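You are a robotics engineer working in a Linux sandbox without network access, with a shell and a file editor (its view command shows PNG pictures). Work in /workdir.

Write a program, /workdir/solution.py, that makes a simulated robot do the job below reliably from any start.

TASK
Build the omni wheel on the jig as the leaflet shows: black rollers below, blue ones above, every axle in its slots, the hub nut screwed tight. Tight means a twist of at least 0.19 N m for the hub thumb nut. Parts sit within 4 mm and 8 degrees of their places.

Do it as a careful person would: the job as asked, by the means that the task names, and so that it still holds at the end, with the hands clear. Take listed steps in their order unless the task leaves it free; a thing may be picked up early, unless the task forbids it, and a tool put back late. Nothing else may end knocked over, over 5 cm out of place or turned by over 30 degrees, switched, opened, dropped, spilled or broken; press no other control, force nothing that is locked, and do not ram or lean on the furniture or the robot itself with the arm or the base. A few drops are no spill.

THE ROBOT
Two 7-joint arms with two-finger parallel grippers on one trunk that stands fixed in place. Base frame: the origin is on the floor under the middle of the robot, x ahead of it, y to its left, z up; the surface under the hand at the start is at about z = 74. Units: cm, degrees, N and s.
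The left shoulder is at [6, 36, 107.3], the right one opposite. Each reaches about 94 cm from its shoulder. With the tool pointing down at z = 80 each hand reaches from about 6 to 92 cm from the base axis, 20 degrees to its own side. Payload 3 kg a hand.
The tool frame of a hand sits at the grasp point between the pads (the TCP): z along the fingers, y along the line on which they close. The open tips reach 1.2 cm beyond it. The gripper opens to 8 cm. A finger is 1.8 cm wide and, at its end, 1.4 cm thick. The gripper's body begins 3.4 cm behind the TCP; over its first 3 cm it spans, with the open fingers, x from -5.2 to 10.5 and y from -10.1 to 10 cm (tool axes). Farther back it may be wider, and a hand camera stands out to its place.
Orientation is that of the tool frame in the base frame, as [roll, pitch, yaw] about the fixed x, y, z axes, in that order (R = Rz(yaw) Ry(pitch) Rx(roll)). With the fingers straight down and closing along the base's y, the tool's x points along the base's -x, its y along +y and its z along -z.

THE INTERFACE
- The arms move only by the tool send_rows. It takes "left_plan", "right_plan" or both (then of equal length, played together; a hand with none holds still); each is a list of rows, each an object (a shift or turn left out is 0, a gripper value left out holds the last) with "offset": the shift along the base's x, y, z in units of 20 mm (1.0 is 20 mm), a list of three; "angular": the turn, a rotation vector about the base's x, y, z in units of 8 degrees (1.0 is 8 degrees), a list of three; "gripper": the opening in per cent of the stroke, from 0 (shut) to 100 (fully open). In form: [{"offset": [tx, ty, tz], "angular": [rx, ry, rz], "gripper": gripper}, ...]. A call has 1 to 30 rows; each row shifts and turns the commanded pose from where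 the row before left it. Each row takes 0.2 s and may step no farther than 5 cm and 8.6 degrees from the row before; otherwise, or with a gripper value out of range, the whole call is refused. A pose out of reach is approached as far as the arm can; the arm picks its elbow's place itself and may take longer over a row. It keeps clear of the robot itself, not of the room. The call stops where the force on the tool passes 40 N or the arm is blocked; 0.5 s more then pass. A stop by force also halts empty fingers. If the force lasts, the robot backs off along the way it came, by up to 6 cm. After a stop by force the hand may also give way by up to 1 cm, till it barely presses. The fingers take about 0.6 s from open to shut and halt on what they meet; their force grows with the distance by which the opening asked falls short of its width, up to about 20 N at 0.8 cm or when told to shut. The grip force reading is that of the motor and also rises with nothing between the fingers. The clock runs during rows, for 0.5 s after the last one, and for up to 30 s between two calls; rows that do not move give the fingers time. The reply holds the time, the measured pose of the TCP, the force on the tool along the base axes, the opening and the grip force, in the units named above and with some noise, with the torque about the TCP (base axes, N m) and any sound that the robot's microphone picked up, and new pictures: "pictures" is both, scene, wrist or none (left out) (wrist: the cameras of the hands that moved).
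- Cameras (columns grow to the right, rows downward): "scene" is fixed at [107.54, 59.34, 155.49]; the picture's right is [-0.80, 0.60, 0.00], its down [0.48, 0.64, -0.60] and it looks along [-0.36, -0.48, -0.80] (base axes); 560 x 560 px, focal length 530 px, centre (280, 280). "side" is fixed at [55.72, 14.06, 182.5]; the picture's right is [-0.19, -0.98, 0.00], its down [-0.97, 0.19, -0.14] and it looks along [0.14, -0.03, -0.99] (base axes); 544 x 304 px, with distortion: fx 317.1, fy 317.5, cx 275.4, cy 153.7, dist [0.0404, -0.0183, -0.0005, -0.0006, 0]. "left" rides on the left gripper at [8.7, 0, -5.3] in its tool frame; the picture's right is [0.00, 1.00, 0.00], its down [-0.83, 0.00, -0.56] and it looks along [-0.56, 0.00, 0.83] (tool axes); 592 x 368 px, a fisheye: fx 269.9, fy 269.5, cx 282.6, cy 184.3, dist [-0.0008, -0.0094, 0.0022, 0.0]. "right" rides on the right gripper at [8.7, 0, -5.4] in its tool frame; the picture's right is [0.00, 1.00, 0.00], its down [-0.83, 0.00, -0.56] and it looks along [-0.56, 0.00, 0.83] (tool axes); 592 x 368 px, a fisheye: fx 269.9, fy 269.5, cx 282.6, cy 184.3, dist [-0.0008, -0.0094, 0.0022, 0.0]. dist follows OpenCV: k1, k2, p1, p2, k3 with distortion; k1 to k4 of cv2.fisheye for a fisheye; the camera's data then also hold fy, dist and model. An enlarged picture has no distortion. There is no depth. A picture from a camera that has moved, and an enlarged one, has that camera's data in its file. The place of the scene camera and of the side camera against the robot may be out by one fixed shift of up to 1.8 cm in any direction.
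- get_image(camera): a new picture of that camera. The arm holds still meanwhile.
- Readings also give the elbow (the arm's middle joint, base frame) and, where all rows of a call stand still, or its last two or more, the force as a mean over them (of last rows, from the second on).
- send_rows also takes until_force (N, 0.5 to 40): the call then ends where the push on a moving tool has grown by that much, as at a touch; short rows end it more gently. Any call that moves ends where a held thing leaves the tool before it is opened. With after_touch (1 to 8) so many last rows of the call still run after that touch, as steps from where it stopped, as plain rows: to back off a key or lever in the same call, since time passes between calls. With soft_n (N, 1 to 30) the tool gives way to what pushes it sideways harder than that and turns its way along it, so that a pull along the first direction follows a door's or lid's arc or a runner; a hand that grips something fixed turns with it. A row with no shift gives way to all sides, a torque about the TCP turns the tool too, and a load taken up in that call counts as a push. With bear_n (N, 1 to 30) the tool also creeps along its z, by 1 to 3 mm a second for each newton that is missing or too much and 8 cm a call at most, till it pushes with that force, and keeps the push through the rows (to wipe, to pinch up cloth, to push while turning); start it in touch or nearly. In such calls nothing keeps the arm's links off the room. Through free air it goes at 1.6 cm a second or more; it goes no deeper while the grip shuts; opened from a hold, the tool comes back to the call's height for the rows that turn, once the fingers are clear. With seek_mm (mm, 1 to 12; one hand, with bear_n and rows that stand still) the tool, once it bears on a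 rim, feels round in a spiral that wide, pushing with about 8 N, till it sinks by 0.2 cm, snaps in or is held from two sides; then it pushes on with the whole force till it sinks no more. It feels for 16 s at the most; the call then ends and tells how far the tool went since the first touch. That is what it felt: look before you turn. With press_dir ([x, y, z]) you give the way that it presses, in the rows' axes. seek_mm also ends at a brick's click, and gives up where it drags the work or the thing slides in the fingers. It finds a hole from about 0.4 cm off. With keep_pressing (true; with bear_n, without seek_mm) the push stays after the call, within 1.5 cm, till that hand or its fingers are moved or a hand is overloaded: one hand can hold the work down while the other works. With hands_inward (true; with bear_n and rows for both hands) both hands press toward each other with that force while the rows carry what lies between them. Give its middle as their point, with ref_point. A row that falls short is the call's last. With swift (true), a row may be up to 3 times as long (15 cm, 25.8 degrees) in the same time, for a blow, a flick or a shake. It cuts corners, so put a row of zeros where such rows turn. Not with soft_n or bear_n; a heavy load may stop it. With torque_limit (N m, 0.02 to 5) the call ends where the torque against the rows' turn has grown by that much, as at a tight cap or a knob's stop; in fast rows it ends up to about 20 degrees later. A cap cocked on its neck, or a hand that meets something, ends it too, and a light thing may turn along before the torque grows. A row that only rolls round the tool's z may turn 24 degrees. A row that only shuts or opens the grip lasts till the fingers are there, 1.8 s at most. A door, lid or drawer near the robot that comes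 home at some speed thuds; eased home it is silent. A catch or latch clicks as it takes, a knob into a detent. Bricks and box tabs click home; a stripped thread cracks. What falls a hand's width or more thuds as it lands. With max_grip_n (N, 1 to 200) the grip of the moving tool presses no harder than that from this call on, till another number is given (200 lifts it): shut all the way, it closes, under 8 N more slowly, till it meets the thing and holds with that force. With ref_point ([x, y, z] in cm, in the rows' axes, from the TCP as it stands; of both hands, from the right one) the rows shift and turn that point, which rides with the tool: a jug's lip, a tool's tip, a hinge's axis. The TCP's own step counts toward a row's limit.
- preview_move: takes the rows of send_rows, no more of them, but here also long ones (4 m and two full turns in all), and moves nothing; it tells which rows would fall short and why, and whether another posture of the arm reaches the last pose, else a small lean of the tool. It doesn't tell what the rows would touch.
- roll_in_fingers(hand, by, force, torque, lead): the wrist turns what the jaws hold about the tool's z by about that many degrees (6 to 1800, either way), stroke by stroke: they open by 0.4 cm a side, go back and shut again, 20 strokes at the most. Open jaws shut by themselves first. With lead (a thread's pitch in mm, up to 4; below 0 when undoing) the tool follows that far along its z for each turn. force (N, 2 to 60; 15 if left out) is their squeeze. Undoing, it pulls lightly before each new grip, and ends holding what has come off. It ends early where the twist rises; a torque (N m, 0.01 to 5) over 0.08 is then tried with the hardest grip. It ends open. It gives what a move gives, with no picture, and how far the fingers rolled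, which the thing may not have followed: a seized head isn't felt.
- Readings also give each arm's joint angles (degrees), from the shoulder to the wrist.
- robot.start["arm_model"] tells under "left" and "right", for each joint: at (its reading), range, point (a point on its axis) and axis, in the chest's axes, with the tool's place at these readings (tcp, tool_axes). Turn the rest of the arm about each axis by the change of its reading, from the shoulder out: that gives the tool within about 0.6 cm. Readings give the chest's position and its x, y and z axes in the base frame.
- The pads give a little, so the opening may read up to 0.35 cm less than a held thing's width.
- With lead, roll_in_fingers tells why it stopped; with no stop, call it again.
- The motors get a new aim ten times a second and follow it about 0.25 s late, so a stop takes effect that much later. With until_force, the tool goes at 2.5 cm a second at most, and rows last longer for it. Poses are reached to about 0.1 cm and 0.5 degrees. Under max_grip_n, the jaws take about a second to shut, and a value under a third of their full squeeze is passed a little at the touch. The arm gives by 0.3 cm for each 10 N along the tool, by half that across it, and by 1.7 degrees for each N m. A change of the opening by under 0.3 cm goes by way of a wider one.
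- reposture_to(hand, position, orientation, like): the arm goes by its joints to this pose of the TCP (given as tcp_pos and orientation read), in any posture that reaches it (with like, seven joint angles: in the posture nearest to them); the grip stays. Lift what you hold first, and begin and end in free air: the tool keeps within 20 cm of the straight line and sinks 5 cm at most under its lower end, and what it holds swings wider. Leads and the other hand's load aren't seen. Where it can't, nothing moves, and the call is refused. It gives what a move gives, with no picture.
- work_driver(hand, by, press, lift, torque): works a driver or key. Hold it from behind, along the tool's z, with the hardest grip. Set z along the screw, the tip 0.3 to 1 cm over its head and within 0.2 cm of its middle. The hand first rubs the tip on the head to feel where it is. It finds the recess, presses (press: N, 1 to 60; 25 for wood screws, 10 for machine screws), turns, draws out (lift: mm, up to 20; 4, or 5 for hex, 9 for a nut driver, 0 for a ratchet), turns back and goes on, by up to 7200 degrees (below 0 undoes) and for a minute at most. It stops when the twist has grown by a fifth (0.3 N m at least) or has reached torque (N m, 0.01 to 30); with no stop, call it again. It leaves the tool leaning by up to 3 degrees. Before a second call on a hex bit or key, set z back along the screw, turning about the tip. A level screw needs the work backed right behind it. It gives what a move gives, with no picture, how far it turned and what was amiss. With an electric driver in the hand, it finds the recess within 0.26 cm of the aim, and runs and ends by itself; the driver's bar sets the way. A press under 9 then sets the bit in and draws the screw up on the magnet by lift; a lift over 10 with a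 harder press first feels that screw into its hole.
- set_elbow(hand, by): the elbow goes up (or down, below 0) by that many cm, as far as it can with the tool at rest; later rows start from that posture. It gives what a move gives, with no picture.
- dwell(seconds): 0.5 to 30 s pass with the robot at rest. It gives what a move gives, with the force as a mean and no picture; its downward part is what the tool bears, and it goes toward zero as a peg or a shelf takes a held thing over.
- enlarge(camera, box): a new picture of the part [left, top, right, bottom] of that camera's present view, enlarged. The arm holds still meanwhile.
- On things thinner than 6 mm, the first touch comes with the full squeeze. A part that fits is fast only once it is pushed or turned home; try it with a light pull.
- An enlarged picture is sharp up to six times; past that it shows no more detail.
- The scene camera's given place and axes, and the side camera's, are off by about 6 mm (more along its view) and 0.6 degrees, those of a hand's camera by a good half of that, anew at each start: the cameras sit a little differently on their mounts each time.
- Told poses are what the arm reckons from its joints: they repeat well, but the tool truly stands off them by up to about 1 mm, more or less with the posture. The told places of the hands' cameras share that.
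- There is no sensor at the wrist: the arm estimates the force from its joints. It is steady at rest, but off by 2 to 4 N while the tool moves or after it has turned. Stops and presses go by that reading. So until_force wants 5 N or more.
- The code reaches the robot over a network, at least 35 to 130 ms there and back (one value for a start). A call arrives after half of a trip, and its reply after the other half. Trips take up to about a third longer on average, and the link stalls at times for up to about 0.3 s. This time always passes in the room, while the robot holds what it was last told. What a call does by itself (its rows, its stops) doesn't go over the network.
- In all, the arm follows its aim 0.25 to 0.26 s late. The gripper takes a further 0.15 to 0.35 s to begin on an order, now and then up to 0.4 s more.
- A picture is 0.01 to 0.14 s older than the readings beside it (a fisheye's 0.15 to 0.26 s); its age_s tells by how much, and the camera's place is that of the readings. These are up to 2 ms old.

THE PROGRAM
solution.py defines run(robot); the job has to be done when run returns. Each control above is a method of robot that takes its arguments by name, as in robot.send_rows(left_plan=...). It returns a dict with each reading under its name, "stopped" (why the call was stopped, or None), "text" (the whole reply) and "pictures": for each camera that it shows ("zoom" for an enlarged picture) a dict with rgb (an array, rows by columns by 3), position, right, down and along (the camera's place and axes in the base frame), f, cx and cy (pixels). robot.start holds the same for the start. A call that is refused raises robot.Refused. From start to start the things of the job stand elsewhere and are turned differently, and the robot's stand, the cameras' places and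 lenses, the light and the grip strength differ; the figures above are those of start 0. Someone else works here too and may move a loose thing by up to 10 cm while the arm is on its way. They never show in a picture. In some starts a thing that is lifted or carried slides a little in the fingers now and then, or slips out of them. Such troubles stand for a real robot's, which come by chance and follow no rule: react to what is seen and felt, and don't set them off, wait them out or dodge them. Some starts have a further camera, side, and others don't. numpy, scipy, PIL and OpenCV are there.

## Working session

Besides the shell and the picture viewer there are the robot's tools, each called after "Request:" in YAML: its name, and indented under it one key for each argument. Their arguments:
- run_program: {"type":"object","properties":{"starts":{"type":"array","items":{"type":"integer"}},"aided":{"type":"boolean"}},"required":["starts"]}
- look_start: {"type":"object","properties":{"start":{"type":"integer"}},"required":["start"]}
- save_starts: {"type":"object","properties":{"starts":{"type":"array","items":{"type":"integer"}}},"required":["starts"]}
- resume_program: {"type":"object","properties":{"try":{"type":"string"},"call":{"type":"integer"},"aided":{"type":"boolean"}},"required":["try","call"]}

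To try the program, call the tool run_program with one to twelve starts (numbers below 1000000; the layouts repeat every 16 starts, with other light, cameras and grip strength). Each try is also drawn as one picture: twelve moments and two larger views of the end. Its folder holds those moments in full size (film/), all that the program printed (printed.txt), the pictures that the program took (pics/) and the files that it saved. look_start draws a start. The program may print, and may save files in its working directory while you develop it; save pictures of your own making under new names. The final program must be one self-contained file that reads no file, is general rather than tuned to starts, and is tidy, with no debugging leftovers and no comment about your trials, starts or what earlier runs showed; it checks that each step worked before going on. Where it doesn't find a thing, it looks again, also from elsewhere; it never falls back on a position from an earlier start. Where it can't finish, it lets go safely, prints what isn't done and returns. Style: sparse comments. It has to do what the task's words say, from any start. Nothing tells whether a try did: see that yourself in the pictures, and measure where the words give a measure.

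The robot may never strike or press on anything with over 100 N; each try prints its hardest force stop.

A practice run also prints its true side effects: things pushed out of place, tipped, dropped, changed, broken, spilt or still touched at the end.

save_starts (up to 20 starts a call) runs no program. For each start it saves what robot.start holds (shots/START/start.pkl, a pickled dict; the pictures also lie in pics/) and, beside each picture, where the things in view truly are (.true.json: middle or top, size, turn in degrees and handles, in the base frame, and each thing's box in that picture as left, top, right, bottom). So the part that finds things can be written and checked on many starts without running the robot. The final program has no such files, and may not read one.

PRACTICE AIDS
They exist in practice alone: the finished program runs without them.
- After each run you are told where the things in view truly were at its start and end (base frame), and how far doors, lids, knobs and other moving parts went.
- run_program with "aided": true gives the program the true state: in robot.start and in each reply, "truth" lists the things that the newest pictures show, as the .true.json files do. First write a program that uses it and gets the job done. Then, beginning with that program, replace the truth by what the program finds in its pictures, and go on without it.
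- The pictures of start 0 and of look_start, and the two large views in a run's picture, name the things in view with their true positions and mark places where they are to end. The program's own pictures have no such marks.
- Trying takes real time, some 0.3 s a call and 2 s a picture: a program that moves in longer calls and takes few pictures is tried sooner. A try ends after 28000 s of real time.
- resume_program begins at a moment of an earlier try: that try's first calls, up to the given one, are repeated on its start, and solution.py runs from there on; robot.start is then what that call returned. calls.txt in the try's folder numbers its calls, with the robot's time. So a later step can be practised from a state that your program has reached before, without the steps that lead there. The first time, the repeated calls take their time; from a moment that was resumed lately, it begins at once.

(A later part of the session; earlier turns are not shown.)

```bash
cd /workdir && cat src/e_bench.py src/f_job.py dev/log.py lg.sh
```

```text
# ---------------------------------------------------------------- the bench

ON_TABLE = 1, 1, .06, .2, .2, 6
IN_PLACE = .3, .3, .06, .2, .2, 2
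IN_HAND = .4, .08, .4, 1, 8, 1.5


def level(thing, height=TABLE):
    return rigid((*thing.pose[:2, 3], height), (0, 0, yaw_of(thing.pose)))


class Bench:
    """Knows what stands where, and moves the arms among it."""

    def __init__(self, robot):
        self.robot, self.arms = robot, [Arm(robot, name) for name in HANDS]
        self.things, self.clutter = [], np.zeros((0, 3))

    def others(self, thing):
        return [other for other in self.things if other is not thing]

    def obstacles(self, moving, riders=False):
        return np.vstack([self.clutter] + [t.cloud() for t in self.others(moving) if riders or not t.rides(moving)])

    def route(self, arm, goal):
        """The lowest way up, over and down on which the hand and its load stay clear."""
        points = self.obstacles(arm)
        load = [apply(inv(arm.pose), thin(t.cloud(), 400)) for t in self.things if t.rides(arm)]
        tree = cKDTree(points if load else np.zeros((1, 3)))

        def clear(tool):
            carried = apply(tool, np.vstack(load or [[0, 0, -9]]))
            return room(tool, arm.width, points) > .7 and carried[:, 2].min() > TABLE + 2.5 and tree.query(carried)[0].min() > 1.1

        lowest = max(arm.aim[2, 3], goal[2, 3], 0 if load else TABLE + 13)
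        for height in np.arange(lowest, 116, 1):
            corners = [up(height - pose[2, 3]) @ pose for pose in (arm.aim, goal)]
            if all(clear(tool) for tool in arm.between(*corners, 1.5, ease=False)):
                return [*corners, goal]
        raise Trouble("no clear way for the %s hand" % arm.name)

    def go(self, arm, goal, width=None):
        for other in self.arms:
            if other is not arm:
                self.park(other)
        arm.move(*self.route(arm, goal), width=width)

    def park(self, arm):
        spot = rigid((40, 46 * arm.side, 102)) @ DOWN
        if norm(arm.aim[:3, 3] - spot[:3, 3]) > 1:
            arm.move(*self.route(arm, spot))

    def overview(self, x=62, height=100):
        views = []
        for arm in self.arms:
            for y in (36 * arm.side, 10 * arm.side):
                self.go(arm, rigid((x, y, height)) @ DOWN, 8)
                views.append(arm.look([(far, y + side, TABLE) for far in (58, 98) for side in (-22, 22)], 1))
        return views

    def calibrate(self, arm, rack):
        """Finds how the camera sits on the hand, from four sides of a rack."""
        middle, start, views = rack.centre(), rack.pose, []
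        ahead = arm.heading(middle) + 45 * arm.side
        for roll, lean in ((70, 0), (0, 20), (-70, 0), (-160, -20)):
            self.go(arm, arm.looking_at(middle + (3, 0, 0), 24, ahead + roll * arm.side, (0, lean, 0)))
            view = arm.look(middle + np.array([(0, 13, 0), (0, -13, 0), (14, 0, 0), (-4, 0, 0)]), 1)
            view.seek(rack, self.things, upright_frame(rack), (1.5, 1.5, .75, 0, 0, 2))
            view.seek(rack, self.things, upright_frame(rack), (.36, .36, .36, 0, 0, .7))
            fit([view], {rack: (upright_frame(rack), (1, 1, 1, 1, 1, 3))}, self.things, (.15, .12, .08, .08))
            view.eye, rack.pose = start @ inv(rack.pose) @ view.eye, start
            views.append(view)
        spread = {rack: (upright_frame(rack), (1, 1, .1, .05, .05, 3))}
        arm.mount = fit(views, spread, self.things, (.1, .1, .08, .08, .06, .06), arm.mount)
        return min(view.match(rack, self.things) for view in views)

    def locate(self, view, thing, reach=.7, turn=3, spread=IN_PLACE):
        """Corrects the place of a standing thing from one picture. Returns how well it then matches."""
        view.seek(thing, self.things, upright_frame(thing), (reach, reach, 0, 0, 0, turn))
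        fit([view], {thing: (upright_frame(thing), spread)}, self.things, (.15, .12, .08, .06, .06))
        return view.match(thing, self.things)

    def locate_held(self, view, thing):
        view.seek(thing, self.things, view.tool, (.7, 0, .7, 0, 12, 0))
        fit([view], {thing: (view.tool, IN_HAND)}, self.things, (.15, .12, .08, .06, .06))
        return view.match(thing, self.things)

# ---------------------------------------------------------------- the job

Step = collections.namedtuple("Step", "parts base seats")

# How high over its seat a part stands when the tight fit begins.
ENTRY = {HUB: 1.6, RED: 5.3, WHITE: 3.9, COVER: 1.4, ROLLER: 1.4, NUT: 0}
HEIGHTS = {JIG: 0, HUB: 1.4, RED: 3.5, WHITE: 4.9, COVER: 7.4}
LOWER_SEATS = [spin(60 * k) @ rigid((6.4, 0, .95), (0, 0, 90)) for k in range(6)]
UPPER_SEATS = [spin(60 * k + 30) @ rigid((6.4, 0, 2.05), (0, 0, 90)) for k in range(6)]
EASY = 5.5


def offset(thing, seat):
    """How far the thing is from the seat: sideways, upward and in degrees."""
    error = inv(seat) @ thing.pose
    angle = np.degrees(np.arccos(min(abs(error[0, 0]), 1))) if thing.shape is ROLLER else tilt_of(error)
    shift = thing.pose[:3, 3] - seat[:3, 3]
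    return norm(shift[:2]), shift[2], angle


class Job(Bench):
    def __init__(self, robot):
        super().__init__(robot)
        self.jig, self.hub = Thing("jig", JIG, "grey"), Thing("hub", HUB, "pale")
        self.red, self.white = Thing("red plate", RED, "red"), Thing("white plate", WHITE, "pale")
        self.cover, self.nut = Thing("cover", COVER, "yellow"), Thing("nut", NUT, "black")
        self.racks = [Thing("rack", RACK, "any") for _ in range(2)]
        self.black, self.blue = [], []
        self.steps = [
            Step([self.hub], self.jig, [up(1.4) @ spin(30)]), Step([self.red], self.hub, [up(2.1)]),
            Step(self.black, self.red, LOWER_SEATS), Step([self.white], self.red, [up(1.4)]),
            Step(self.blue, self.white, UPPER_SEATS), Step([self.cover], self.white, [up(2.5)]),
            Step([self.nut], self.cover, [up(2.7)])]

    def survey(self):
        views = self.overview()
        floor = Floor(views)
        for thing in (self.red, self.cover, self.jig, self.white, *self.racks, self.hub, self.nut):
            thing.pose = np.eye(4)
            if thing in self.racks:
                self.things += [Thing("roller", ROLLER, "any", rigid((0, y, 1.6)), thing) for y in RACK_PLACES]
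            if find(views, thing, self.things, floor) < .5:
                raise Trouble("the %s wasn't found" % thing.name)
            thing.pose = level(thing)
            self.things.append(thing)
        blue = lambda rack: sum(view.pick(view.coloured("blue"), view.project(rack.cloud())).sum() for view in views)
        for rack, rollers, colour in zip(sorted(self.racks, key=blue), (self.black, self.blue), ("black", "blue")):
            rollers += [thing for thing in self.things if thing.on is rack]
            for roller in rollers:
                roller.name, roller.colour = colour + " roller", colour
        self.clutter = floor.clutter(views, self.things)
        for arm, own in zip(self.arms[::-1], (views[2:], views[:2])):
            self.calibrate(arm, min(self.racks, key=lambda rack: norm(rack.centre() - arm.shoulder)))
            for view in own:
                view.eye = view.told @ arm.mount
        for thing in (self.red, self.cover, self.jig, self.white, self.hub, self.nut):
            view = max(views, key=lambda view: len(view.edges(thing, self.things)[0]) * view.scale(thing.centre()))
            self.locate(view, thing, 1.2, 3, ON_TABLE)
            thing.pose = level(thing)
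        self.clutter = Floor(views).clutter(views, self.things)
        self.read_socket(self.arms[0])

    def read_socket(self, arm):
        """The jig's foot is square, so only a close look tells how its hexagon is turned."""
        top = apply(self.jig.pose, np.array([0, 0, 3]))
        self.go(arm, arm.looking_at(top, 19, 0))
        view = arm.look(self.jig.cloud(), 1)
        self.locate(view, self.jig)
        ways = [self.jig.pose @ spin(yaw) for yaw in (0, 90)]
        self.socket = [view.match(Thing("socket", SOCKET, "grey", way), []) for way in ways]
        self.jig.pose = ways[np.argmax(self.socket)]
        self.jig.pose = level(self.jig)

    def take(self, thing, plan):
        """Picks the thing up. Returns False if a close look calls for another plan."""
        arm, grip = plan.arm, plan.grip
        hold = inv(thing.pose) @ plan.take @ grip.pose
        self.go(arm, backed(thing.pose @ hold, 4), grip.wide)
        view = arm.look(thing.cloud())
        if self.locate(view, thing, 1, min(45 / thing.shape.radius, 20), ON_TABLE) < .5:
            self.lose(thing)
            raise Trouble("the %s isn't where it was" % thing.name)
        tool = thing.pose @ hold
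        if norm(tool[:3, 3] - backed(arm.pose, -4)[:3, 3]) > 1 or not arm.reaches(tool, .3):
            return False
        arm.move(backed(tool, 2.6), step=1.5)
        if arm.feel(tool, 10, .5):
            raise Trouble("the fingers were blocked at the " + thing.name)
        arm.grip(0)
        if abs(arm.width - grip.shut) > .5:
            raise Trouble("no grip on the " + thing.name)
        thing.rest_on(arm)
        thing.pose = rigid(arm.pose[:3, 1] * ((arm.pose[:3, 3] - tool[:3, 3]) @ arm.pose[:3, 1])) @ thing.pose
        arm.move(up(2) @ arm.aim, step=1)
        return True

    def lose(self, thing):
        thing.rest_on(None)
        self.things.remove(thing)

    def picture(self, arm, thing, base, seat):
        """A picture of the thing and its seat, in which the base is measured."""
        place = (base.pose @ seat)[:3, 3]
        base = self.jig if base is self.hub else base
        near = base.cloud()
        view = arm.look(np.vstack([thing.cloud(), near[norm(near[:, :2] - place[:2], axis=1) < 6]]))
        base.pose = level(base, TABLE + HEIGHTS[base.shape])
        self.locate(view, base, .4, 3 * (base is not self.jig))
        return view

    def sight(self, arm, thing, base, seat):
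        """Measures the held thing and its base in one picture."""
        self.locate_held(self.picture(arm, thing, base, seat), thing)

    def result(self, thing, seat):
        return offset(thing, seat)

    def put(self, thing, plan, base, seat):
        arm = plan.arm
        tool = lambda height: up(height) @ base.pose @ seat @ inv(thing.local)
        entry = ENTRY[thing.shape]
        if not any(other.rides(thing) for other in self.things):
            self.go(arm, tool(entry + 2.2))
            self.sight(arm, thing, base, seat)
        for attempt in range(4):
            arm.move(tool(entry + .6), step=1)
            self.sight(arm, thing, base, seat)
            arm.move(tool(entry + .3))
            arm.feel(tool(-.1), 8 + 4 * attempt + 6 * (thing is self.hub))
            if thing is self.nut:
                thing.on, thing.local = base, seat
                return
            self.sight(arm, thing, base, seat)
            if self.result(thing, base.pose @ seat)[1] < .25:
                break
        else:
            raise Trouble("the %s doesn't go into its seat" % thing.name)
        thing.on, thing.local = base, seat
        arm.grip(plan.grip.wide)
        arm.move(backed(arm.aim, 4), step=1.2)
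        self.locate(self.picture(arm, thing, base, seat), thing, .3, 3, (.2, .2, .3, 3, 3, 3))
        self.result(thing, base.pose @ seat)
        thing.local = seat if thing.shape is ROLLER else up(seat[2, 3]) @ spin(yaw_of(thing.local))

    def plan(self, things, seats, limit=EASY):
        best = None, None
        for thing in things:
            plan = best_plan(self.arms, thing.shape, thing.pose, seats, self.obstacles(thing), limit)
            if plan:
                best, limit = (plan, thing), plan.cost
        return best

    def relay(self, thing, seats):
        """Moves the thing to a free spot from which it can be brought to its seat."""
        points = self.obstacles(thing)
        spots = table_grid(2, (54, 90), (-40, 50))
        spots = spots[cKDTree(points[:, :2]).query(spots[:, :2])[0] > thing.shape.radius + 1.2]
        way = norm(spots - thing.pose[:3, 3], axis=1) + norm(spots - seats[0][:3, 3], axis=1)
        best, limit = None, 30
        for spot in spots[np.argsort(way)[:60]]:
            for yaw in (0, thing.shape.period / 2):
                pose = rigid(spot, (0, 0, yaw))
                onward = best_plan(self.arms, thing.shape, pose, seats, points, min(limit / 2, EASY * 2))
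                plan = onward and best_plan(self.arms, thing.shape, thing.pose, [pose], points, limit - 2 * onward.cost)
                if plan:
                    best, limit = plan, plan.cost + 2 * onward.cost - .3
        if best is None:
            raise Trouble("the %s is out of reach" % thing.name)
        pose = best.put @ inv(best.take) @ thing.pose
        if self.take(thing, best):
            self.set_down(thing, best, pose)
            self.relayed.add(thing)

    def set_down(self, thing, plan, pose):
        arm = plan.arm
        self.go(arm, up(2) @ pose @ inv(thing.local))
        self.locate_held(arm.look(thing.cloud()), thing)
        arm.move(up(.8) @ pose @ inv(thing.local), step=1)
        arm.feel(up(-.05) @ pose @ inv(thing.local), 8)
        thing.on, thing.local = None, pose
        arm.grip(plan.grip.wide)
        arm.move(backed(arm.aim, 4), step=1.2)

    def turn_wheel(self, roller, base, seats, free):
        """Lifts the hub and sets it back turned, so that empty slots come within reach."""
        points = np.vstack([self.clutter] + [t.cloud() for t in self.things if t.shape is not ROLLER or t.on is not base and t is not roller])
        easy = [best_plan(self.arms, ROLLER, roller.pose, [base.pose @ seat], points, EASY - 1) is not None for seat in seats]
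        around, wheel, best = self.obstacles(self.hub), self.obstacles(self.hub, True), (np.inf,)
        for steps in (1, -1, 2, -2, 3, -3):
            left = sum(not easy[(k + steps) % 6] for k in free)
            for arm, grip, twin in itertools.product(self.arms, GRIPS[HUB], twins(HUB)):
                takes = [self.hub.pose @ spin(angle) @ twin for angle in np.linspace(0, 60 * steps, 4 * abs(steps) + 1)]
                cost = 6 * left + grip.cost + max(strain(arm, take @ grip.pose) for take in takes)
                if left < len(free) and cost < best[0] and fits(takes[0] @ grip.pose, grip.wide, wheel) \
                        and all(fits(take @ grip.pose, grip.wide, around) for take in takes):
                    best = cost, Plan(cost, arm, grip, takes[0], takes[-1]), steps
        if len(best) == 1:
            raise Trouble("the wheel can't be turned")
        _, plan, steps = best
        self.note = easy, plan, steps
        seat = up(1.4) @ spin(30 + 60 * round((yaw_of(self.hub.local) - 30) / 60 + steps))
        if self.take(self.hub, plan):
            arm, axis = plan.arm, rigid(self.hub.pose[:3, 3])
            arm.follow([axis @ spin(angle) @ inv(axis) @ arm.aim for angle in np.linspace(0, 60 * steps, 10 * abs(steps) + 1)[1:]])
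            self.put(self.hub, plan, self.jig, seat)

    def advance(self, parts, base, seats):
        """Brings one of a step's parts to a seat, or prepares for that."""
        loose = [part for part in parts if part.on is not base]
        free = [k for k, seat in enumerate(seats) if all(norm(part.local[:3, 3] - seat[:3, 3]) > 1 for part in parts if part.on is base)]
        places = [base.pose @ seats[k] for k in free]
        plan, thing = self.plan(loose, places, 2 * EASY if loose[0] in self.relayed else 2.5 if loose[0] is self.nut else EASY)
        if plan:
            seat = inv(base.pose) @ plan.put @ inv(plan.take) @ thing.pose
            if self.take(thing, plan):
                self.put(thing, plan, base, seat)
                self.last = plan
        elif loose[0].shape is ROLLER:
            self.turn_wheel(loose[0], base, seats, free)
        else:
            self.relay(loose[0], places)

    def recover(self):
        for arm in self.arms:
            for thing in [thing for thing in self.things if thing.on is arm]:
                if arm.width > .5:
                    raise Trouble("stuck")
                self.lose(thing)
            arm.grip(min(arm.width + 1, 8))
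            if arm.pose[2, 3] < 92:
                arm.move(backed(arm.aim, 4), step=1.2)
        views = self.overview()
        for thing in [part for step in self.steps for part in step.parts if part not in self.things]:
            self.found = find(views, thing, self.things, Floor(views))
            if self.found < .5:
                raise Trouble("the %s is lost" % thing.name)
            self.things.append(thing)

    def build(self):
        self.survey()
        self.relayed = set()
        troubles = 0
        for step in self.steps:
            while any(part.on is not step.base for part in step.parts):
                try:
                    self.advance(*step)
                except Trouble:
                    troubles += 1
                    if troubles > 4:
                        raise
                    self.recover()
        plan = self.last
        for _ in range(3):
            reply = self.robot.roll_in_fingers(hand=plan.arm.name, by=1200, force=15, torque=.3, lead=1.5)
            plan.arm.read(reply)
            plan.arm.aim = plan.arm.pose
            plan.arm.look(self.nut.cloud(), 2)
            if reply["stopped"]:
                break
        plan.arm.grip(7)
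        self.things.remove(self.nut)
        plan.arm.move(up(5) @ plan.arm.aim)
        plan.arm.look(self.cover.cloud())
        self.park(plan.arm)


def run(robot):
    Job(robot).build()
import pickle, time, traceback, os
np.set_printoptions(precision=2, suppress=True, linewidth=200)
LOGF = open('log.txt', 'w'); NOW = [0]; PIC = [0]; CALLS = [0]; TRUTH = [None]
def log(*a): LOGF.write('%4d %6.1f ' % (CALLS[0], NOW[0]) + ' '.join(str(np.round(x, 2)) if isinstance(x, (float, np.floating, np.ndarray)) else str(x) for x in a) + '\n'); LOGF.flush()
def p6(p): return np.r_[p[:3, 3], turn_of(p)].round(2)
def overlay(v, things, others, tag):
    im = np.uint8(v.rgb[:, :, ::-1]).copy()
    for t in things:
        P, A = v.edges(t, others)
        if len(P) == 0: continue
        X = apply(t.pose, P); n, off, w = v.measure(X, A @ t.pose[:3, :3].T, 4)
        for q, o, ww in zip(v.project(X), off, w):
            cv2.circle(im, tuple(int(x) for x in q * 16), 14, (0, 255, 0) if abs(o) < 1.5 and ww > .15 else (255, 0, 255), -1, cv2.LINE_AA, 4)
    cv2.imwrite('o%03d_%s.jpg' % (v.number, tag), im)
class Spy:
    def __init__(s, robot): s.r = robot; s.start = robot.start; s.Refused = robot.Refused
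    def __getattr__(s, name):
        f = getattr(s.r, name)
        def call(**k):
            r = f(**k); CALLS[0] += 1; NOW[0] = r.get('time_s', NOW[0])
            if r.get('truth'): TRUTH[0] = r['truth']
            if r.get('stopped'): log('   STOP', name, r['stopped'])
            for line in r['text'].split('\n'):
                if line.split(':')[0].strip() in ('sound', 'heard') or 'sound' in line.lower(): log('   SOUND', line)
            if name in ('roll_in_fingers', 'preview_move'): log('   TEXT', ' | '.join(l for l in r['text'].split('\n') if not l.startswith(('left_', 'right_', 'chest'))))
            return r
        return call
def hook(cls, name, before=None, after=None):
    f = getattr(cls, name)
    def g(self, *a, **k):
        s = before(self, *a, **k) if before else None
        r = f(self, *a, **k)
        if after: after(self, r, s, *a, **k)
        return r
    setattr(cls, name, g)
VIEWS = []
def _view(self, r, s, picture, mount, tool, width, ground=None):
    PIC[0] += 1; self.number = PIC[0]
    VIEWS.append(dict(picture={k: (v if k != 'rgb' else cv2.imencode('.png', v)[1]) for k, v in picture.items()}, mount=mount, tool=tool, width=width, ground=self.ground, things=[(t.name, t.pose) for t in JOB[0].things], truth=TRUTH[0]))
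hook(View, '__init__', after=_view)
JOB = [None]
hook(Bench, '__init__', before=lambda self, robot: JOB.__setitem__(0, self))
def _loc(tag):
    def after(self, r, s, view, thing, *a, **k):
        d = thing.pose[:3, 3] - s[:3, 3]
        log('  ', tag, view.number, thing.name, 'match', float(r), 'moved', d, turn_of(thing.pose @ inv(s)), 'at', p6(thing.pose))
        view.fitted = getattr(view, 'fitted', []) + [thing]
        overlay(view, view.fitted[-2:], self.things, 'fit')
    return after
hook(Bench, 'locate', lambda self, view, thing, *a, **k: thing.pose, _loc('locate'))
hook(Bench, 'locate_held', lambda self, view, thing, *a, **k: thing.pose, _loc('held'))
hook(Bench, 'calibrate', after=lambda self, r, s, arm, rack: log('calibrate', arm.name, float(r), p6(arm.mount), p6(rack.pose)))
hook(Bench, 'route', lambda self, *a: time.process_time(), lambda self, r, s, arm, goal: log('   route', arm.name, arm.attitude(goal).round(1), 'h', float(r[0][2, 3]), 'cpu', time.process_time() - s))
def _follow(self, r, s, poses, width=None, **k):
    log('     follow', self.name, len(poses), width, k, 'err', self.pose[:3, 3] - poses[-1][:3, 3], turn_of(self.pose @ inv(poses[-1])), 'w', self.width, 'F', self.force, 'T', self.torque)
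hook(Arm, 'follow', after=_follow)
def _plan(self, r, s, *a, **k):
    p, t = r
    log('plan', t and t.name, p and (p.arm.name, round(p.cost, 2), p.arm.attitude(p.take @ p.grip.pose).round(1), p.arm.attitude(p.put @ p.grip.pose).round(1)), 'cpu', time.process_time() - s)
hook(Job, 'plan', lambda self, *a, **k: time.process_time(), _plan)
if hasattr(Job, 'result'): hook(Job, 'result', after=lambda self, r, s, thing, seat: log('RESULT', thing.name, np.array(r)))
hook(Job,'read_socket',after=lambda self,r,s,arm: log('socket',self.socket,p6(self.jig.pose)))
hook(Job,'turn_wheel',after=lambda self,r,s,*a: log('TURNED',self.note[0],self.note[2],self.note[1].arm.name,self.note[1].cost))
hook(Job,'relay',lambda self,*a: log('RELAY'))
_T = Trouble.__init__
Trouble.__init__ = lambda self, *a: (log('TROUBLE', *a), _T(self, *a))[1]
_run = run
def run(robot):
    try: _run(Spy(robot))
    except Exception: log(traceback.format_exc()); print(traceback.format_exc()[-130:])
    pickle.dump(VIEWS, open('views.pkl', 'wb'))
#!/bin/bash
# lg.sh run from_pattern [n]
sed -n "/$2/,\$p" runs/$1/log.txt | grep -v "follow.* {} err\|  route\|File \|~~~\|^    [a-z]" | sed 's/np.float64//g; s/array//g; s/  */ /g; s/the force on the tool changed.*//; s/ T \[.*//; s/ at \[.*//' | cut -c1-${4:-170} | head -${3:-40}
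```

```bash
cd /workdir && ls runs | tail; ls runs/013* | head -40; cat build.py
```

```text
010_start9
011_start9
012_start2
012_start3
012_start4
012_start9
013_start2
013_start4
013_start6
013_start9
runs/013_start2:
calls.txt
film
film.png
log.txt
o001_fit.jpg
o002_fit.jpg
o003_fit.jpg
o004_fit.jpg
o013_fit.jpg
o014_fit.jpg
o015_fit.jpg
o016_fit.jpg
o017_fit.jpg
o018_fit.jpg
o019_fit.jpg
o020_fit.jpg
o021_fit.jpg
o022_fit.jpg
o023_fit.jpg
o024_fit.jpg
o025_fit.jpg
o026_fit.jpg
o027_fit.jpg
o028_fit.jpg
o029_fit.jpg
o030_fit.jpg
o031_fit.jpg
o032_fit.jpg
o033_fit.jpg
o034_fit.jpg
o035_fit.jpg
o036_fit.jpg
o037_fit.jpg
o038_fit.jpg
o039_fit.jpg
o040_fit.jpg
o041_fit.jpg
o042_fit.jpg
o043_fit.jpg
import sys,glob
parts=sorted(glob.glob('/workdir/src/[a-y]_*.py'))
txt=''.join(open(p).read() for p in parts).rstrip()+'\n'
open('/workdir/core.py','w').write(txt)
for t in sys.argv[1:]: txt+='\n\n'+open(t).read()
open('/workdir/solution.py','w').write(txt)
print(len(txt.splitlines()),'lines')
```

```bash
cd /workdir && tail -32 runs/013_start4/log.txt | cut -c1-230; echo; tail -22 runs/013_start9/log.txt | cut -c1-230; echo; grep -n "TROUBLE" -B14 runs/013_start6/log.txt | head -40 | cut -c1-230
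```

```text
  File "solution.py", line 1101, in build
    self.advance(*step)
    ~~~~~~~~~~~~^^^^^^^
  File "solution.py", line 1071, in advance
    self.put(thing, plan, base, seat)
    ~~~~~~~~^^^^^^^^^^^^^^^^^^^^^^^^^
  File "solution.py", line 978, in put
    self.go(arm, tool(entry + 2.2))
    ~~~~~~~^^^^^^^^^^^^^^^^^^^^^^^^
  File "solution.py", line 814, in go
    arm.move(*self.route(arm, goal), width=width)
    ~~~~~~~~^^^^^^^^^^^^^^^^^^^^^^^^^^^^^^^^^^^^^
  File "solution.py", line 649, in move
    raise Trouble("the %s hand was stopped on its way" % self.name)
<run_path>.Trouble: the right hand was stopped on its way

During handling of the above exception, another exception occurred:

Traceback (most recent call last):
  File "solution.py", line 1194, in run
    try: _run(Spy(robot))
         ~~~~^^^^^^^^^^^^
  File "solution.py", line 1123, in run
    Job(robot).build()
    ~~~~~~~~~~~~~~~~^^
  File "solution.py", line 1106, in build
    self.recover()
    ~~~~~~~~~~~~^^
  File "solution.py", line 1082, in recover
    raise Trouble("stuck")
<run_path>.Trouble: stuck


 177  347.4      follow right 12 8 {} err [-0.04 -0.03  0.01] [-0.2  0.  -0.1] w 7.99 F [0.4 0.5 0.9] T [-0.06 -0.21 -0.1 ]
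 178  347.4 plan None None cpu 0.46
 178  347.4 TROUBLE the wheel can't be turned
 178  347.4 Traceback (most recent call last):
  File "solution.py", line 1194, in run
    try: _run(Spy(robot))
         ~~~~^^^^^^^^^^^^
  File "solution.py", line 1123, in run
    Job(robot).build()
    ~~~~~~~~~~~~~~~~^^
  File "solution.py", line 1101, in build
    self.advance(*step)
    ~~~~~~~~~~~~^^^^^^^
  File "solution.py", line 1074, in advance
    self.turn_wheel(loose[0], base, seats, free)
    ~~~~~~~~~~~~~~~^^^^^^^^^^^^^^^^^^^^^^^^^^^^^
  File "solution.py", line 1157, in g
    r = f(self, *a, **k)
  File "solution.py", line 1053, in turn_wheel
    raise Trouble("the wheel can't be turned")
<run_path>.Trouble: the wheel can't be turned


510- 317  604.2      follow left 3 None {} err [ 0.65 -0.83  0.05] [-0.63 -0.47 -6.5 ] w 4.0 F [ 0.6  0.1 -2.6] T [-0.12 -0.09 -0.32]
511- 317  604.2    route right [  77.8   -0.5   87.1   -8.7   -5.2 -132.1] h 97.18 cpu 0.0
512- 318  605.3      follow right 8 4 {} err [-0.99 -0.7  16.62] [ 0.25 -0.17 -0.7 ] w 3.96 F [0.5 1.9 4.2] T [-0.13 -0.26 -0.53]
513- 319  605.3    locate 99 hub match 0.56 moved [ 0.01 -0.16  0.01] [-0.   -0.01 -0.5 ] at [78.23 -1.28 75.52 -0.06 -0.36 28.7 ]
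514- 319  605.3 TURNED [True, True, True, False, False, False] 2 right 4.14
515- 319  605.3 plan None None cpu 0.16
516- 319  605.3    route right [ 78.2  -1.3  86.9   0.   -0.4 -72. ] h 97.12 cpu 0.02
517- 320  608.8      follow right 17 4 {} err [-1.18 -0.14 16.9 ] [ -3.46  -4.33 -35.47] w 3.96 F [-0.2  0.2  5.1] T [ 0.09 -0.4  -0.45]
518- 321  608.8    locate 100 hub match 0.77 moved [-0.01  0.15  0.  ] [0.   0.   0.56] at [78.22 -1.13 75.52 -0.06 -0.36 29.26]
519- 321  608.8 TURNED [True, True, True, False, False, False] 2 right 1.62
520- 321  608.8 plan None None cpu 0.17
521- 321  608.8    route right [  77.8   -0.5   87.2   -8.7   -5.2 -132.1] h 97.06 cpu 0.01
522- 322  611.4      follow right 15 4 {} err [-0.82 -0.93 16.55] [ 1.47  3.72 17.6 ] w 3.96 F [0.6 1.7 3. ] T [-0.12 -0.28 -0.34]
523- 323  611.4    locate 101 hub match 0.34 moved [-0.16  0.03  0.  ] [ 0.   -0.   -2.47] at [78.06 -1.09 75.53 -0.06 -0.36 26.78]
524: 323  611.4 TROUBLE the hub isn't where it was
--
527- 325  614.2    route right [ 40.  -46.  102.    0.   -0.  -28.6] h 102.0 cpu 0.06
528- 326  615.4      follow right 24 None {} err [36.79 44.54  2.4 ] [ -4.18  -5.62 -42.85] w 4.96 F [-0.3  1.6  3.5] T [-0.07 -0.21 -0.34]
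529- 326  615.4    route left [ 62.  36. 100.   0.  -0.  45.] h 102.03 cpu 0.03
530- 327  618.7      follow left 11 8 {} err [ 0.26 -0.41  0.01] [-0.21 -0.29 -3.9 ] w 8.0 F [-0.4  0.5 -1.2] T [-0.04 -0.24 -0.21]
531- 328  618.7    route right [ 40.  -46.  102.    0.   -0.  -28.6] h 103.44 cpu 0.04
532- 329  622.5      follow right 14 None {} err [14.7  17.79  0.96] [ -2.7   -3.62 -26.05] w 4.96 F [0.  2.2 4.2] T [-0.22 -0.29 -0.32]
533- 329  622.5    route left [ 62.   10.  100.    0.   -0.   69.9] h 100.01 cpu 0.04
534- 330  625.6      follow left 12 8 {} err [ 0.12 -0.12 -0.02] [-0.01 -0.5  -2.1 ] w 8.0 F [-1.3  1.4 -2.9] T [-0.19 -0.19 -0.26]
535- 331  625.6    route left [ 40.   46.  102.    0.   -0.   28.6] h 102.0 cpu 0.04
536- 332  629.8      follow left 16 None {} err [0.04 0.02 0.01] [-0.2 -0.3 -1.4] w 8.0 F [-0.4 -1.2 -2.4] T [ 0.1  -0.16 -0.27]
537- 332  629.8    route right [ 62. -36. 100.   0.  -0. -45.] h 102.58 cpu 0.02
538- 333  632.7      follow right 9 8 {} err [5.88 7.21 0.37] [ -1.67  -1.9  -15.42] w 7.96 F [0.  0.9 2.2] T [ 0.16 -0.08 -0.21]
539- 334  632.7    route right [ 62.  -10.  100.    0.   -0.  -69.9] h 100.22 cpu 0.02
540- 335  635.8      follow right 11 8 {} err [2.38 2.85 0.17] [-0.89 -1.03 -9.41] w 7.96 F [ 0.5 -0.2  1.9] T [ 0.04 -0.02 -0.26]
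541: 336  635.8 TROUBLE the hub is lost
```

```bash
cd /workdir && sed -n 498,513p runs/013_start6/log.txt | cut -c1-200; sed -n 314,322p runs/013_start6/calls.txt | cut -c1-260; grep -n "follow" runs/013_start*/log.txt | awk -F'err \\[' '{split($2,a,"]"); n=split(a[1],b," "); m=0; for(i=1;i<=n;i++) if (b[i]*b[i]>m) m=b[i]*b[i]; if (m>1.5 && $0 !~ /until_force/) print $0}' | cut -c1-150 | head -50
```

```text
 312  597.7      follow right 8 4 {} err [-1.05 -0.71 16.64] [ 0.31 -0.13 -0.83] w 3.96 F [0.6 1.8 5.3] T [-0.12 -0.24 -0.51]
 313  597.7    locate 97 hub match 0.9 moved [-0.01 -0.   -0.01] [ 0.02 -0.06  0.01] at [78.2  -1.07 75.5  -0.04 -0.32 29.33]
 313  597.7 TURNED [True, True, True, False, False, False] 2 right 4.18
 313  597.7 plan None None cpu 0.16
 313  597.7    route left [ 40.   46.  102.    0.   -0.   28.6] h 102.13 cpu 0.01
 314  600.3      follow left 3 None {} err [ 1.65 -1.99  0.07] [ -1.22  -1.2  -10.51] w 4.0 F [-0.2 -1.1 -2.6] T [ 0.12 -0.18 -0.05]
 314  600.3    route right [  77.8   -0.5   87.1   -8.7   -5.2 -132. ] h 97.12 cpu 0.0
 315  601.4      follow right 8 4 {} err [-1.01 -0.73 16.74] [ 0.2  -0.11 -0.84] w 3.96 F [0.4 2.3 4.5] T [-0.06 -0.28 -0.63]
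 316  601.4    locate 98 hub match 0.89 moved [ 0.02 -0.05  0.01] [-0.01 -0.03 -0.13] at [78.22 -1.12 75.51 -0.06 -0.35 29.2 ]
 316  601.4 TURNED [True, True, True, False, False, False] 2 right 4.14
 316  601.4 plan None None cpu 0.21
 316  601.4    route left [ 40.   46.  102.    0.   -0.   28.6] h 102.04 cpu 0.0
 317  604.2      follow left 3 None {} err [ 0.65 -0.83  0.05] [-0.63 -0.47 -6.5 ] w 4.0 F [ 0.6  0.1 -2.6] T [-0.12 -0.09 -0.32]
 317  604.2    route right [  77.8   -0.5   87.1   -8.7   -5.2 -132.1] h 97.18 cpu 0.0
 318  605.3      follow right 8 4 {} err [-0.99 -0.7  16.62] [ 0.25 -0.17 -0.7 ] w 3.96 F [0.5 1.9 4.2] T [-0.13 -0.26 -0.53]
 319  605.3    locate 99 hub match 0.56 moved [ 0.01 -0.16  0.01] [-0.   -0.01 -0.5 ] at [78.23 -1.28 75.52 -0.06 -0.36 28.7 ]
314 600.3 s send_rows
315 601.4 s send_rows
316 601.5 s enlarge
317 604.2 s send_rows
318 605.3 s send_rows
319 605.4 s enlarge
320 608.8 s send_rows
321 609.0 s enlarge
322 611.4 s send_rows
runs/013_start2/log.txt:46:  31   84.8      follow left 25 None {} err [ 40.88 -36.88  -1.99] [ 0.1 -0.3 -0.1] w 7.99 F [ 1.2 -0.4  1.5] T [-0.09  0.0
runs/013_start2/log.txt:48:  32   89.3      follow right 24 4 {} err [-0.61 -0.14 16.53] [-0.14  0.02 -0.27] w 4.01 F [-0.6  0.3 -0.2] T [-0.06 -0.16 
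runs/013_start2/log.txt:53:  34  100.0      follow left 14 None {} err [ 16.34 -14.73  -0.87] [ 0.1 -0.1 -0.1] w 7.99 F [ 0.2 -0.1  1.7] T [-0.15 -0.0
runs/013_start2/log.txt:55:  35  102.3      follow right 8 4 {} err [-0.29 -0.07  6.64] [-0.08  0.13 -0.15] w 4.01 F [-1.6  0.7 -0.1] T [-0.22 -0.17  
runs/013_start2/log.txt:60:  37  112.1      follow left 9 None {} err [ 6.55 -5.85 -0.37] [-0.2  0.  -0.3] w 7.99 F [ 0.8 -0.3  0.9] T [-0.11  0.06 -0
runs/013_start2/log.txt:62:  38  113.6      follow right 3 4 {} err [-0.04 -0.02  2.66] [ 0.02  0.22 -0.11] w 4.01 F [0.1 0.2 0. ] T [-0.1   0.05  0.0
runs/013_start2/log.txt:67:  40  123.2      follow left 7 None {} err [ 2.64 -2.36 -0.1 ] [0.1 0.1 0.2] w 7.99 F [ 1.4 -0.9  1.8] T [0.05 0.24 0.07]
runs/013_start4/log.txt:290: 188  359.4      follow right 14 None {} err [ 1.83 -5.86  1.78] [-1.78 -0.73 -0.93] w 1.18 F [ 1.2 -5.6 -0.9] T [-0.07 -0
runs/013_start6/log.txt:456: 294  569.0      follow right 26 4 {} err [-0.64 -0.76 14.84] [-0.01  0.19  0.97] w 3.96 F [-1.9  2.3  4.7] T [-0.21 -0.6 
runs/013_start6/log.txt:461: 296  571.6      follow right 24 None {} err [36.92 44.79  0.49] [ -5.42  -8.83 -59.47] w 3.96 F [0.3 2.2 4.2] T [-0.15 -0
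runs/013_start6/log.txt:463: 297  575.5      follow left 26 4 {} err [-12.16  15.02  14.91] [ 2.13  3.08 12.91] w 4.0 F [ 0.9  0.9 -3.8] T [-0.16 -0.0
runs/013_start6/log.txt:468: 299  578.1      follow left 22 None {} err [ 25.72 -31.42   0.58] [ -3.94  -5.57 -47.92] w 4.0 F [-1.3  0.5 -2.4] T [-0.2
runs/013_start6/log.txt:470: 300  579.2      follow right 18 4 {} err [-0.72 -0.71 15.4 ] [0.08 0.15 1.09] w 3.96 F [-0.7  1.5  4.8] T [-0.12 -0.51 -0
runs/013_start6/log.txt:475: 302  582.0      follow right 24 None {} err [36.76 44.72  1.9 ] [ -5.06  -9.04 -59.44] w 3.96 F [0.  1.2 4.3] T [ 0.07 -0
runs/013_start6/log.txt:477: 303  583.1      follow left 20 4 {} err [-12.11  15.01  15.46] [ 2.13  3.18 12.74] w 4.0 F [ 0.4  0.5 -3.1] T [-0.14 -0.1
runs/013_start6/log.txt:482: 305  586.0      follow left 22 None {} err [ 25.69 -31.44   1.22] [ -3.94  -5.57 -47.92] w 4.0 F [ 0.5 -0.6 -2.2] T [ 0. 
runs/013_start6/log.txt:484: 306  587.1      follow right 19 4 {} err [-1.2  -0.09 16.9 ] [ -4.91  -9.   -59.09] w 3.96 F [0.2 2.2 3.8] T [-0.06 -0.29
runs/013_start6/log.txt:489: 308  591.6      follow left 12 None {} err [ 10.25 -12.52   0.51] [ -2.55  -3.41 -29.04] w 4.0 F [-1.4  2.1 -1.9] T [-0.2
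runs/013_start6/log.txt:491: 309  592.9      follow right 14 4 {} err [-1.11 -0.72 16.66] [ 0.31 -0.15 -0.74] w 3.96 F [1.  2.5 5. ] T [-0.12 -0.1  -0
runs/013_start6/log.txt:496: 311  596.6      follow left 8 None {} err [ 4.05 -5.07  0.22] [ -1.29  -1.83 -17.32] w 4.0 F [ 0.4  0.9 -2.6] T [-0.15  0
runs/013_start6/log.txt:498: 312  597.7      follow right 8 4 {} err [-1.05 -0.71 16.64] [ 0.31 -0.13 -0.83] w 3.96 F [0.6 1.8 5.3] T [-0.12 -0.24 -0.
runs/013_start6/log.txt:503: 314  600.3      follow left 3 None {} err [ 1.65 -1.99  0.07] [ -1.22  -1.2  -10.51] w 4.0 F [-0.2 -1.1 -2.6] T [ 0.12 -0
runs/013_start6/log.txt:505: 315  601.4      follow right 8 4 {} err [-1.01 -0.73 16.74] [ 0.2  -0.11 -0.84] w 3.96 F [0.4 2.3 4.5] T [-0.06 -0.28 -0.
runs/013_start6/log.txt:512: 318  605.3      follow right 8 4 {} err [-0.99 -0.7  16.62] [ 0.25 -0.17 -0.7 ] w 3.96 F [0.5 1.9 4.2] T [-0.13 -0.26 -0.
runs/013_start6/log.txt:517: 320  608.8      follow right 17 4 {} err [-1.18 -0.14 16.9 ] [ -3.46  -4.33 -35.47] w 3.96 F [-0.2  0.2  5.1] T [ 0.09 -0
runs/013_start6/log.txt:522: 322  611.4      follow right 15 4 {} err [-0.82 -0.93 16.55] [ 1.47  3.72 17.6 ] w 3.96 F [0.6 1.7 3. ] T [-0.12 -0.28 -0
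runs/013_start6/log.txt:526: 325  614.2      follow right 1 4.96 {} err [-0.37 -0.36  6.66] [ 0.81  2.31 10.64] w 4.96 F [0.5 1.4 3.8] T [-0.03 -0.14 
runs/013_start6/log.txt:528: 326  615.4      follow right 24 None {} err [36.79 44.54  2.4 ] [ -4.18  -5.62 -42.85] w 4.96 F [-0.3  1.6  3.5] T [-0.07
runs/013_start6/log.txt:532: 329  622.5      follow right 14 None {} err [14.7  17.79  0.96] [ -2.7   -3.62 -26.05] w 4.96 F [0.  2.2 4.2] T [-0.22 -0
runs/013_start6/log.txt:538: 333  632.7      follow right 9 8 {} err [5.88 7.21 0.37] [ -1.67  -1.9  -15.42] w 7.96 F [0.  0.9 2.2] T [ 0.16 -0.08 -0.
runs/013_start6/log.txt:540: 335  635.8      follow right 11 8 {} err [2.38 2.85 0.17] [-0.89 -1.03 -9.41] w 7.96 F [ 0.5 -0.2  1.9] T [ 0.04 -0.02 -0
```

```bash
cd /workdir && sed -n 272,293p runs/013_start4/log.txt | cut -c1-250; echo; sed -n '/plan black/,$p' runs/013_start9/log.txt | grep "plan\|TURN" | cut -c1-200
```

```text
 178  343.0    locate 56 red plate match 0.6 moved [-0.15 -0.02  0.03] [0.18 0.01 0.75] at [ 77.92   3.88  77.53   0.18   0.05 -26.5 ]
 178  343.0    held 56 black roller match 0.74 moved [ 0.29  0.11 -0.2 ] [ 0.14 -2.42 -0.23] at [78.65 -2.43 78.27 20.14 -2.    3.08]
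 178  343.0 RESULT black roller [ 0.35 -0.18  2.63]
 179  344.4      follow right 1 3.1 {} err [-0.05 -0.04  0.03] [0.17 0.05 0.14] w 3.08 F [ 0.3  0.9 -1.1] T [0.09 0.38 0.  ]
 180  346.4      follow right 7 None {} err [-0.03 -0.04 -0.01] [0.17 0.05 0.14] w 3.08 F [-0.2  1.7 -3.6] T [ 0.03  0.14 -0.18]
 181  346.4    locate 57 red plate match 0.97 moved [ 0.11  0.03 -0.  ] [-0.16 -0.04 -0.92] at [ 78.03   3.91  77.5   -0.15  -0.08 -27.41]
 181  346.4    locate 57 black roller match 1.0 moved [ 0.04 -0.02  0.05] [-0.01  0.15 -0.02] at [78.35 -2.49 78.52 19.82  0.56  2.52]
 181  346.4 RESULT black roller [0.04 0.05 0.15]
 181  346.4 plan white plate ('right', np.float64(0.23), array([ 78.9, -12.4,  76.3,   0. ,  -0. , -24.8]), array([ 74.3,   1.6,  81.2,  -0.2,  -0. , -41.2])) cpu 0.03
 181  346.4    route right [ 78.9 -12.4  80.3   0.   -0.  -24.8] h 87.0 cpu 0.01
 182  350.7      follow right 17 2.3 {} err [-0.04  0.08 -0.01] [ 0.06 -0.08 -0.02] w 2.3 F [-0.3  0.8 -0.4] T [0.02 0.28 0.23]
 183  350.7    locate 58 white plate match 0.92 moved [-0.07 -0.09 -0.02] [-0.18 -0.03 -0.06] at [82.29 -9.73 73.98 -0.18  0.03 38.06]
 184  351.8      follow right 1 None {} err [-0.02 -0.07 -0.02] [ 0.24 -0.05  0.04] w 2.3 F [-0.9  1.2 -0.8] T [-0.1   0.3   0.08]
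 185  353.6      follow right 6 None {'until_force': 10} err [-0.01  0.08  0.  ] [0.25 0.09 0.04] w 2.3 F [ 1.1 -1.  -0.4] T [ 0.18  0.03 -0.08]
 186  354.8      follow right 1 0 {} err [0.01 0.06 0.02] [ 0.24 -0.05  0.04] w 1.18 F [ 0.3 -1.  -0.9] T [ 0.15 -0.03 -0.13]
 187  356.4      follow right 5 None {} err [ 0.01  0.05 -0.1 ] [-0.03  0.12  0.04] w 1.18 F [-0.6 -1.  -6.3] T [ 0.14 -0.21 -0.02]
 187  356.4    route right [ 74.4   1.6  87.3   0.1  -0.1 -41.2] h 88.33 cpu 0.1
 188  359.4    STOP send_rows stopped in row 12 (right hand): the force on the tool passed its limit at 59 N (the readings are from after the stop); the commanded pose is now the measured one
 188  359.4      follow right 14 None {} err [ 1.83 -5.86  1.78] [-1.78 -0.73 -0.93] w 1.18 F [ 1.2 -5.6 -0.9] T [-0.07 -0.23 -0.16]
 188  359.4 TROUBLE the right hand was stopped on its way
 189  360.7      follow left 1 4.08 {} err [-0.   -0.03 -0.02] [ 0.04 -0.06 -0.06] w 4.09 F [-0.7 -0.1  0.8] T [ 0.14 -0.49  0.17]
 189  360.7 TROUBLE stuck

  64  137.0 plan black roller ('left', np.float64(1.21), array([62. , 31.6, 75.9,  0. ,  0. , 49.6]), array([ 72.3,   0.8,  78.7,   9.9, -17.3,  12.7])) cpu 1.02
  80  162.2 plan black roller ('left', np.float64(1.35), array([62. , 27. , 75.9,  0. ,  0. , 54.3]), array([ 72.4,   7.3,  78.8,  -9.9, -17.4, -51.2])) cpu 0.9
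  96  186.9 plan black roller ('left', np.float64(1.41), array([62. , 22.4, 75.9,  0. ,  0. , 58.8]), array([ 78. ,  10.5,  78.8, -20. ,  -0. ,  64.6])) cpu 0.7
 112  210.9 plan black roller ('right', np.float64(1.53), array([ 62. ,  17.8,  75.9,   0. ,   0. , -88.8]), array([ 78. ,  -2.5,  78.8,  20. ,  -0.1, -70.4])) cpu 0.85
 129  242.8 plan None None cpu 0.41
 142  272.6 plan None None cpu 0.47
 154  297.6 plan None None cpu 0.46
 166  322.7 plan None None cpu 0.45
 178  347.4 plan None None cpu 0.46
```

View /workdir/runs/013_start4/film.png

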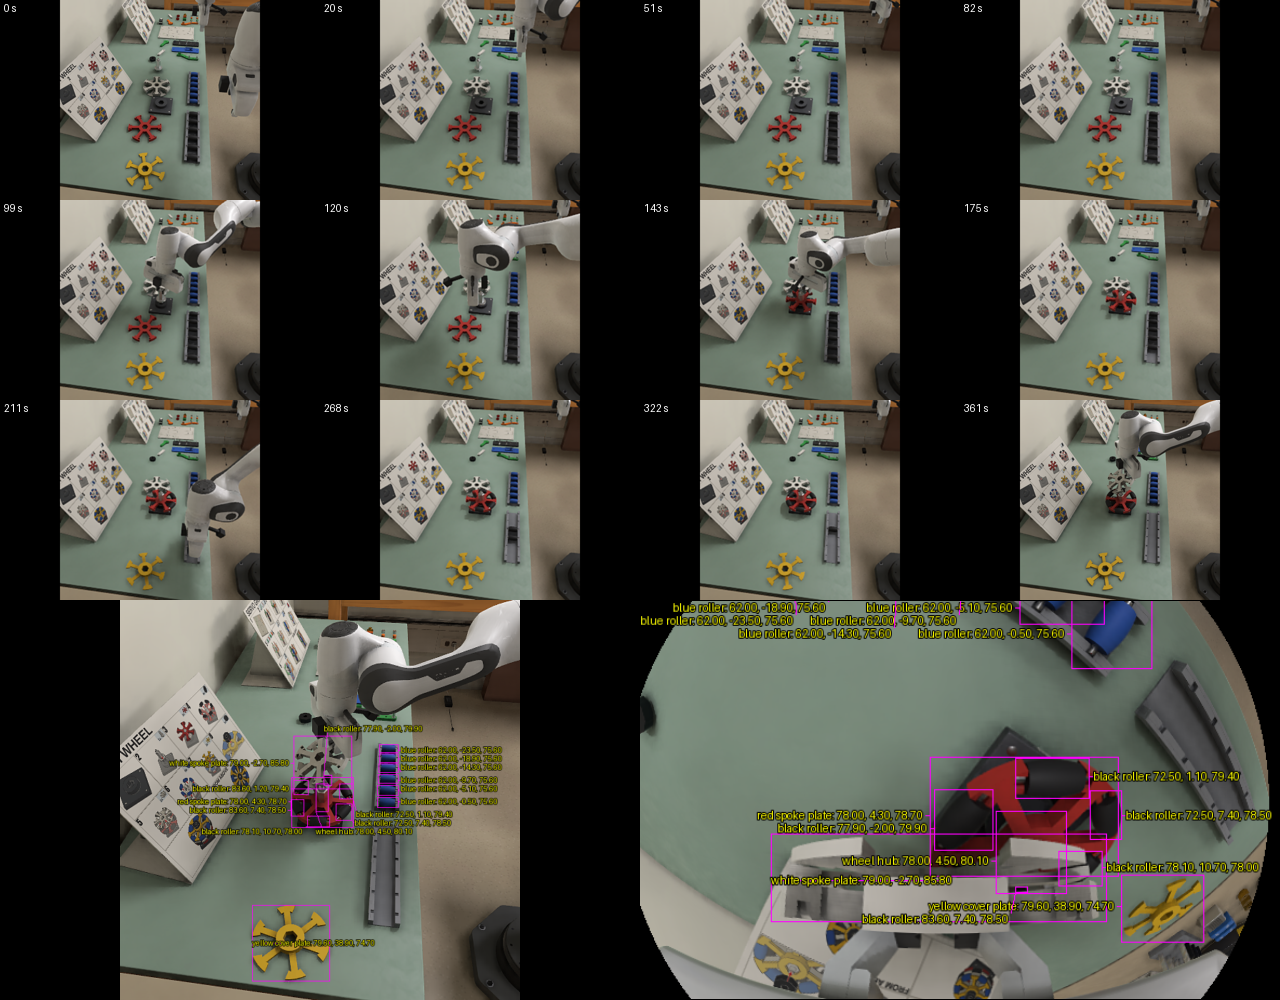

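```bash
cd /workdir && awk '$1>=128 && $1<=156' runs/013_start9/log.txt | grep -v "follow.* {} err" | cut -c1-190
```

```text
 129  242.8    locate 43 red plate match 0.97 moved [-0.    0.09  0.09] [0.02 0.13 0.06] at [ 77.98   4.03  77.59  -0.01   0.13 -30.2 ]
 129  242.8    locate 43 black roller match 0.95 moved [ 0.01 -0.03  0.06] [ 0.01 -0.04 -0.3 ] at [77.97 -2.4  78.6  20.03  0.   -0.51]
 129  242.8 RESULT black roller [0.03 0.06 0.3 ]
 129  242.8 plan None None cpu 0.41
 129  242.8 TROUBLE the wheel can't be turned
 132  249.7    route right [ 40.  -46.  102.    0.   -0.  -28.6] h 102.0 cpu 0.08
 133  255.4    route left [ 62.  36. 100.   0.  -0.  45.] h 102.01 cpu 0.04
 135  259.0    route left [ 62.   10.  100.    0.   -0.   69.9] h 100.07 cpu 0.04
 137  262.1    route left [ 40.   46.  102.    0.   -0.   28.6] h 102.0 cpu 0.06
 138  266.1    route right [ 62. -36. 100.   0.  -0. -45.] h 102.02 cpu 0.04
 140  269.5    route right [ 62.  -10.  100.    0.   -0.  -69.9] h 100.01 cpu 0.04
 142  272.6 plan None None cpu 0.47
 142  272.6 TROUBLE the wheel can't be turned
 144  277.6    route right [ 40.  -46.  102.    0.   -0.  -28.6] h 102.0 cpu 0.06
 145  281.4    route left [ 62.  36. 100.   0.  -0.  45.] h 101.99 cpu 0.03
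 147  284.4    route left [ 62.   10.  100.    0.   -0.   69.9] h 100.0 cpu 0.04
 149  287.5    route left [ 40.   46.  102.    0.   -0.   28.6] h 102.0 cpu 0.06
 150  291.5    route right [ 62. -36. 100.   0.  -0. -45.] h 102.01 cpu 0.04
 152  294.5    route right [ 62.  -10.  100.    0.   -0.  -69.9] h 100.03 cpu 0.03
 154  297.6 plan None None cpu 0.46
 154  297.6 TROUBLE the wheel can't be turned
 156  302.6    route right [ 40.  -46.  102.    0.   -0.  -28.6] h 102.0 cpu 0.06
```

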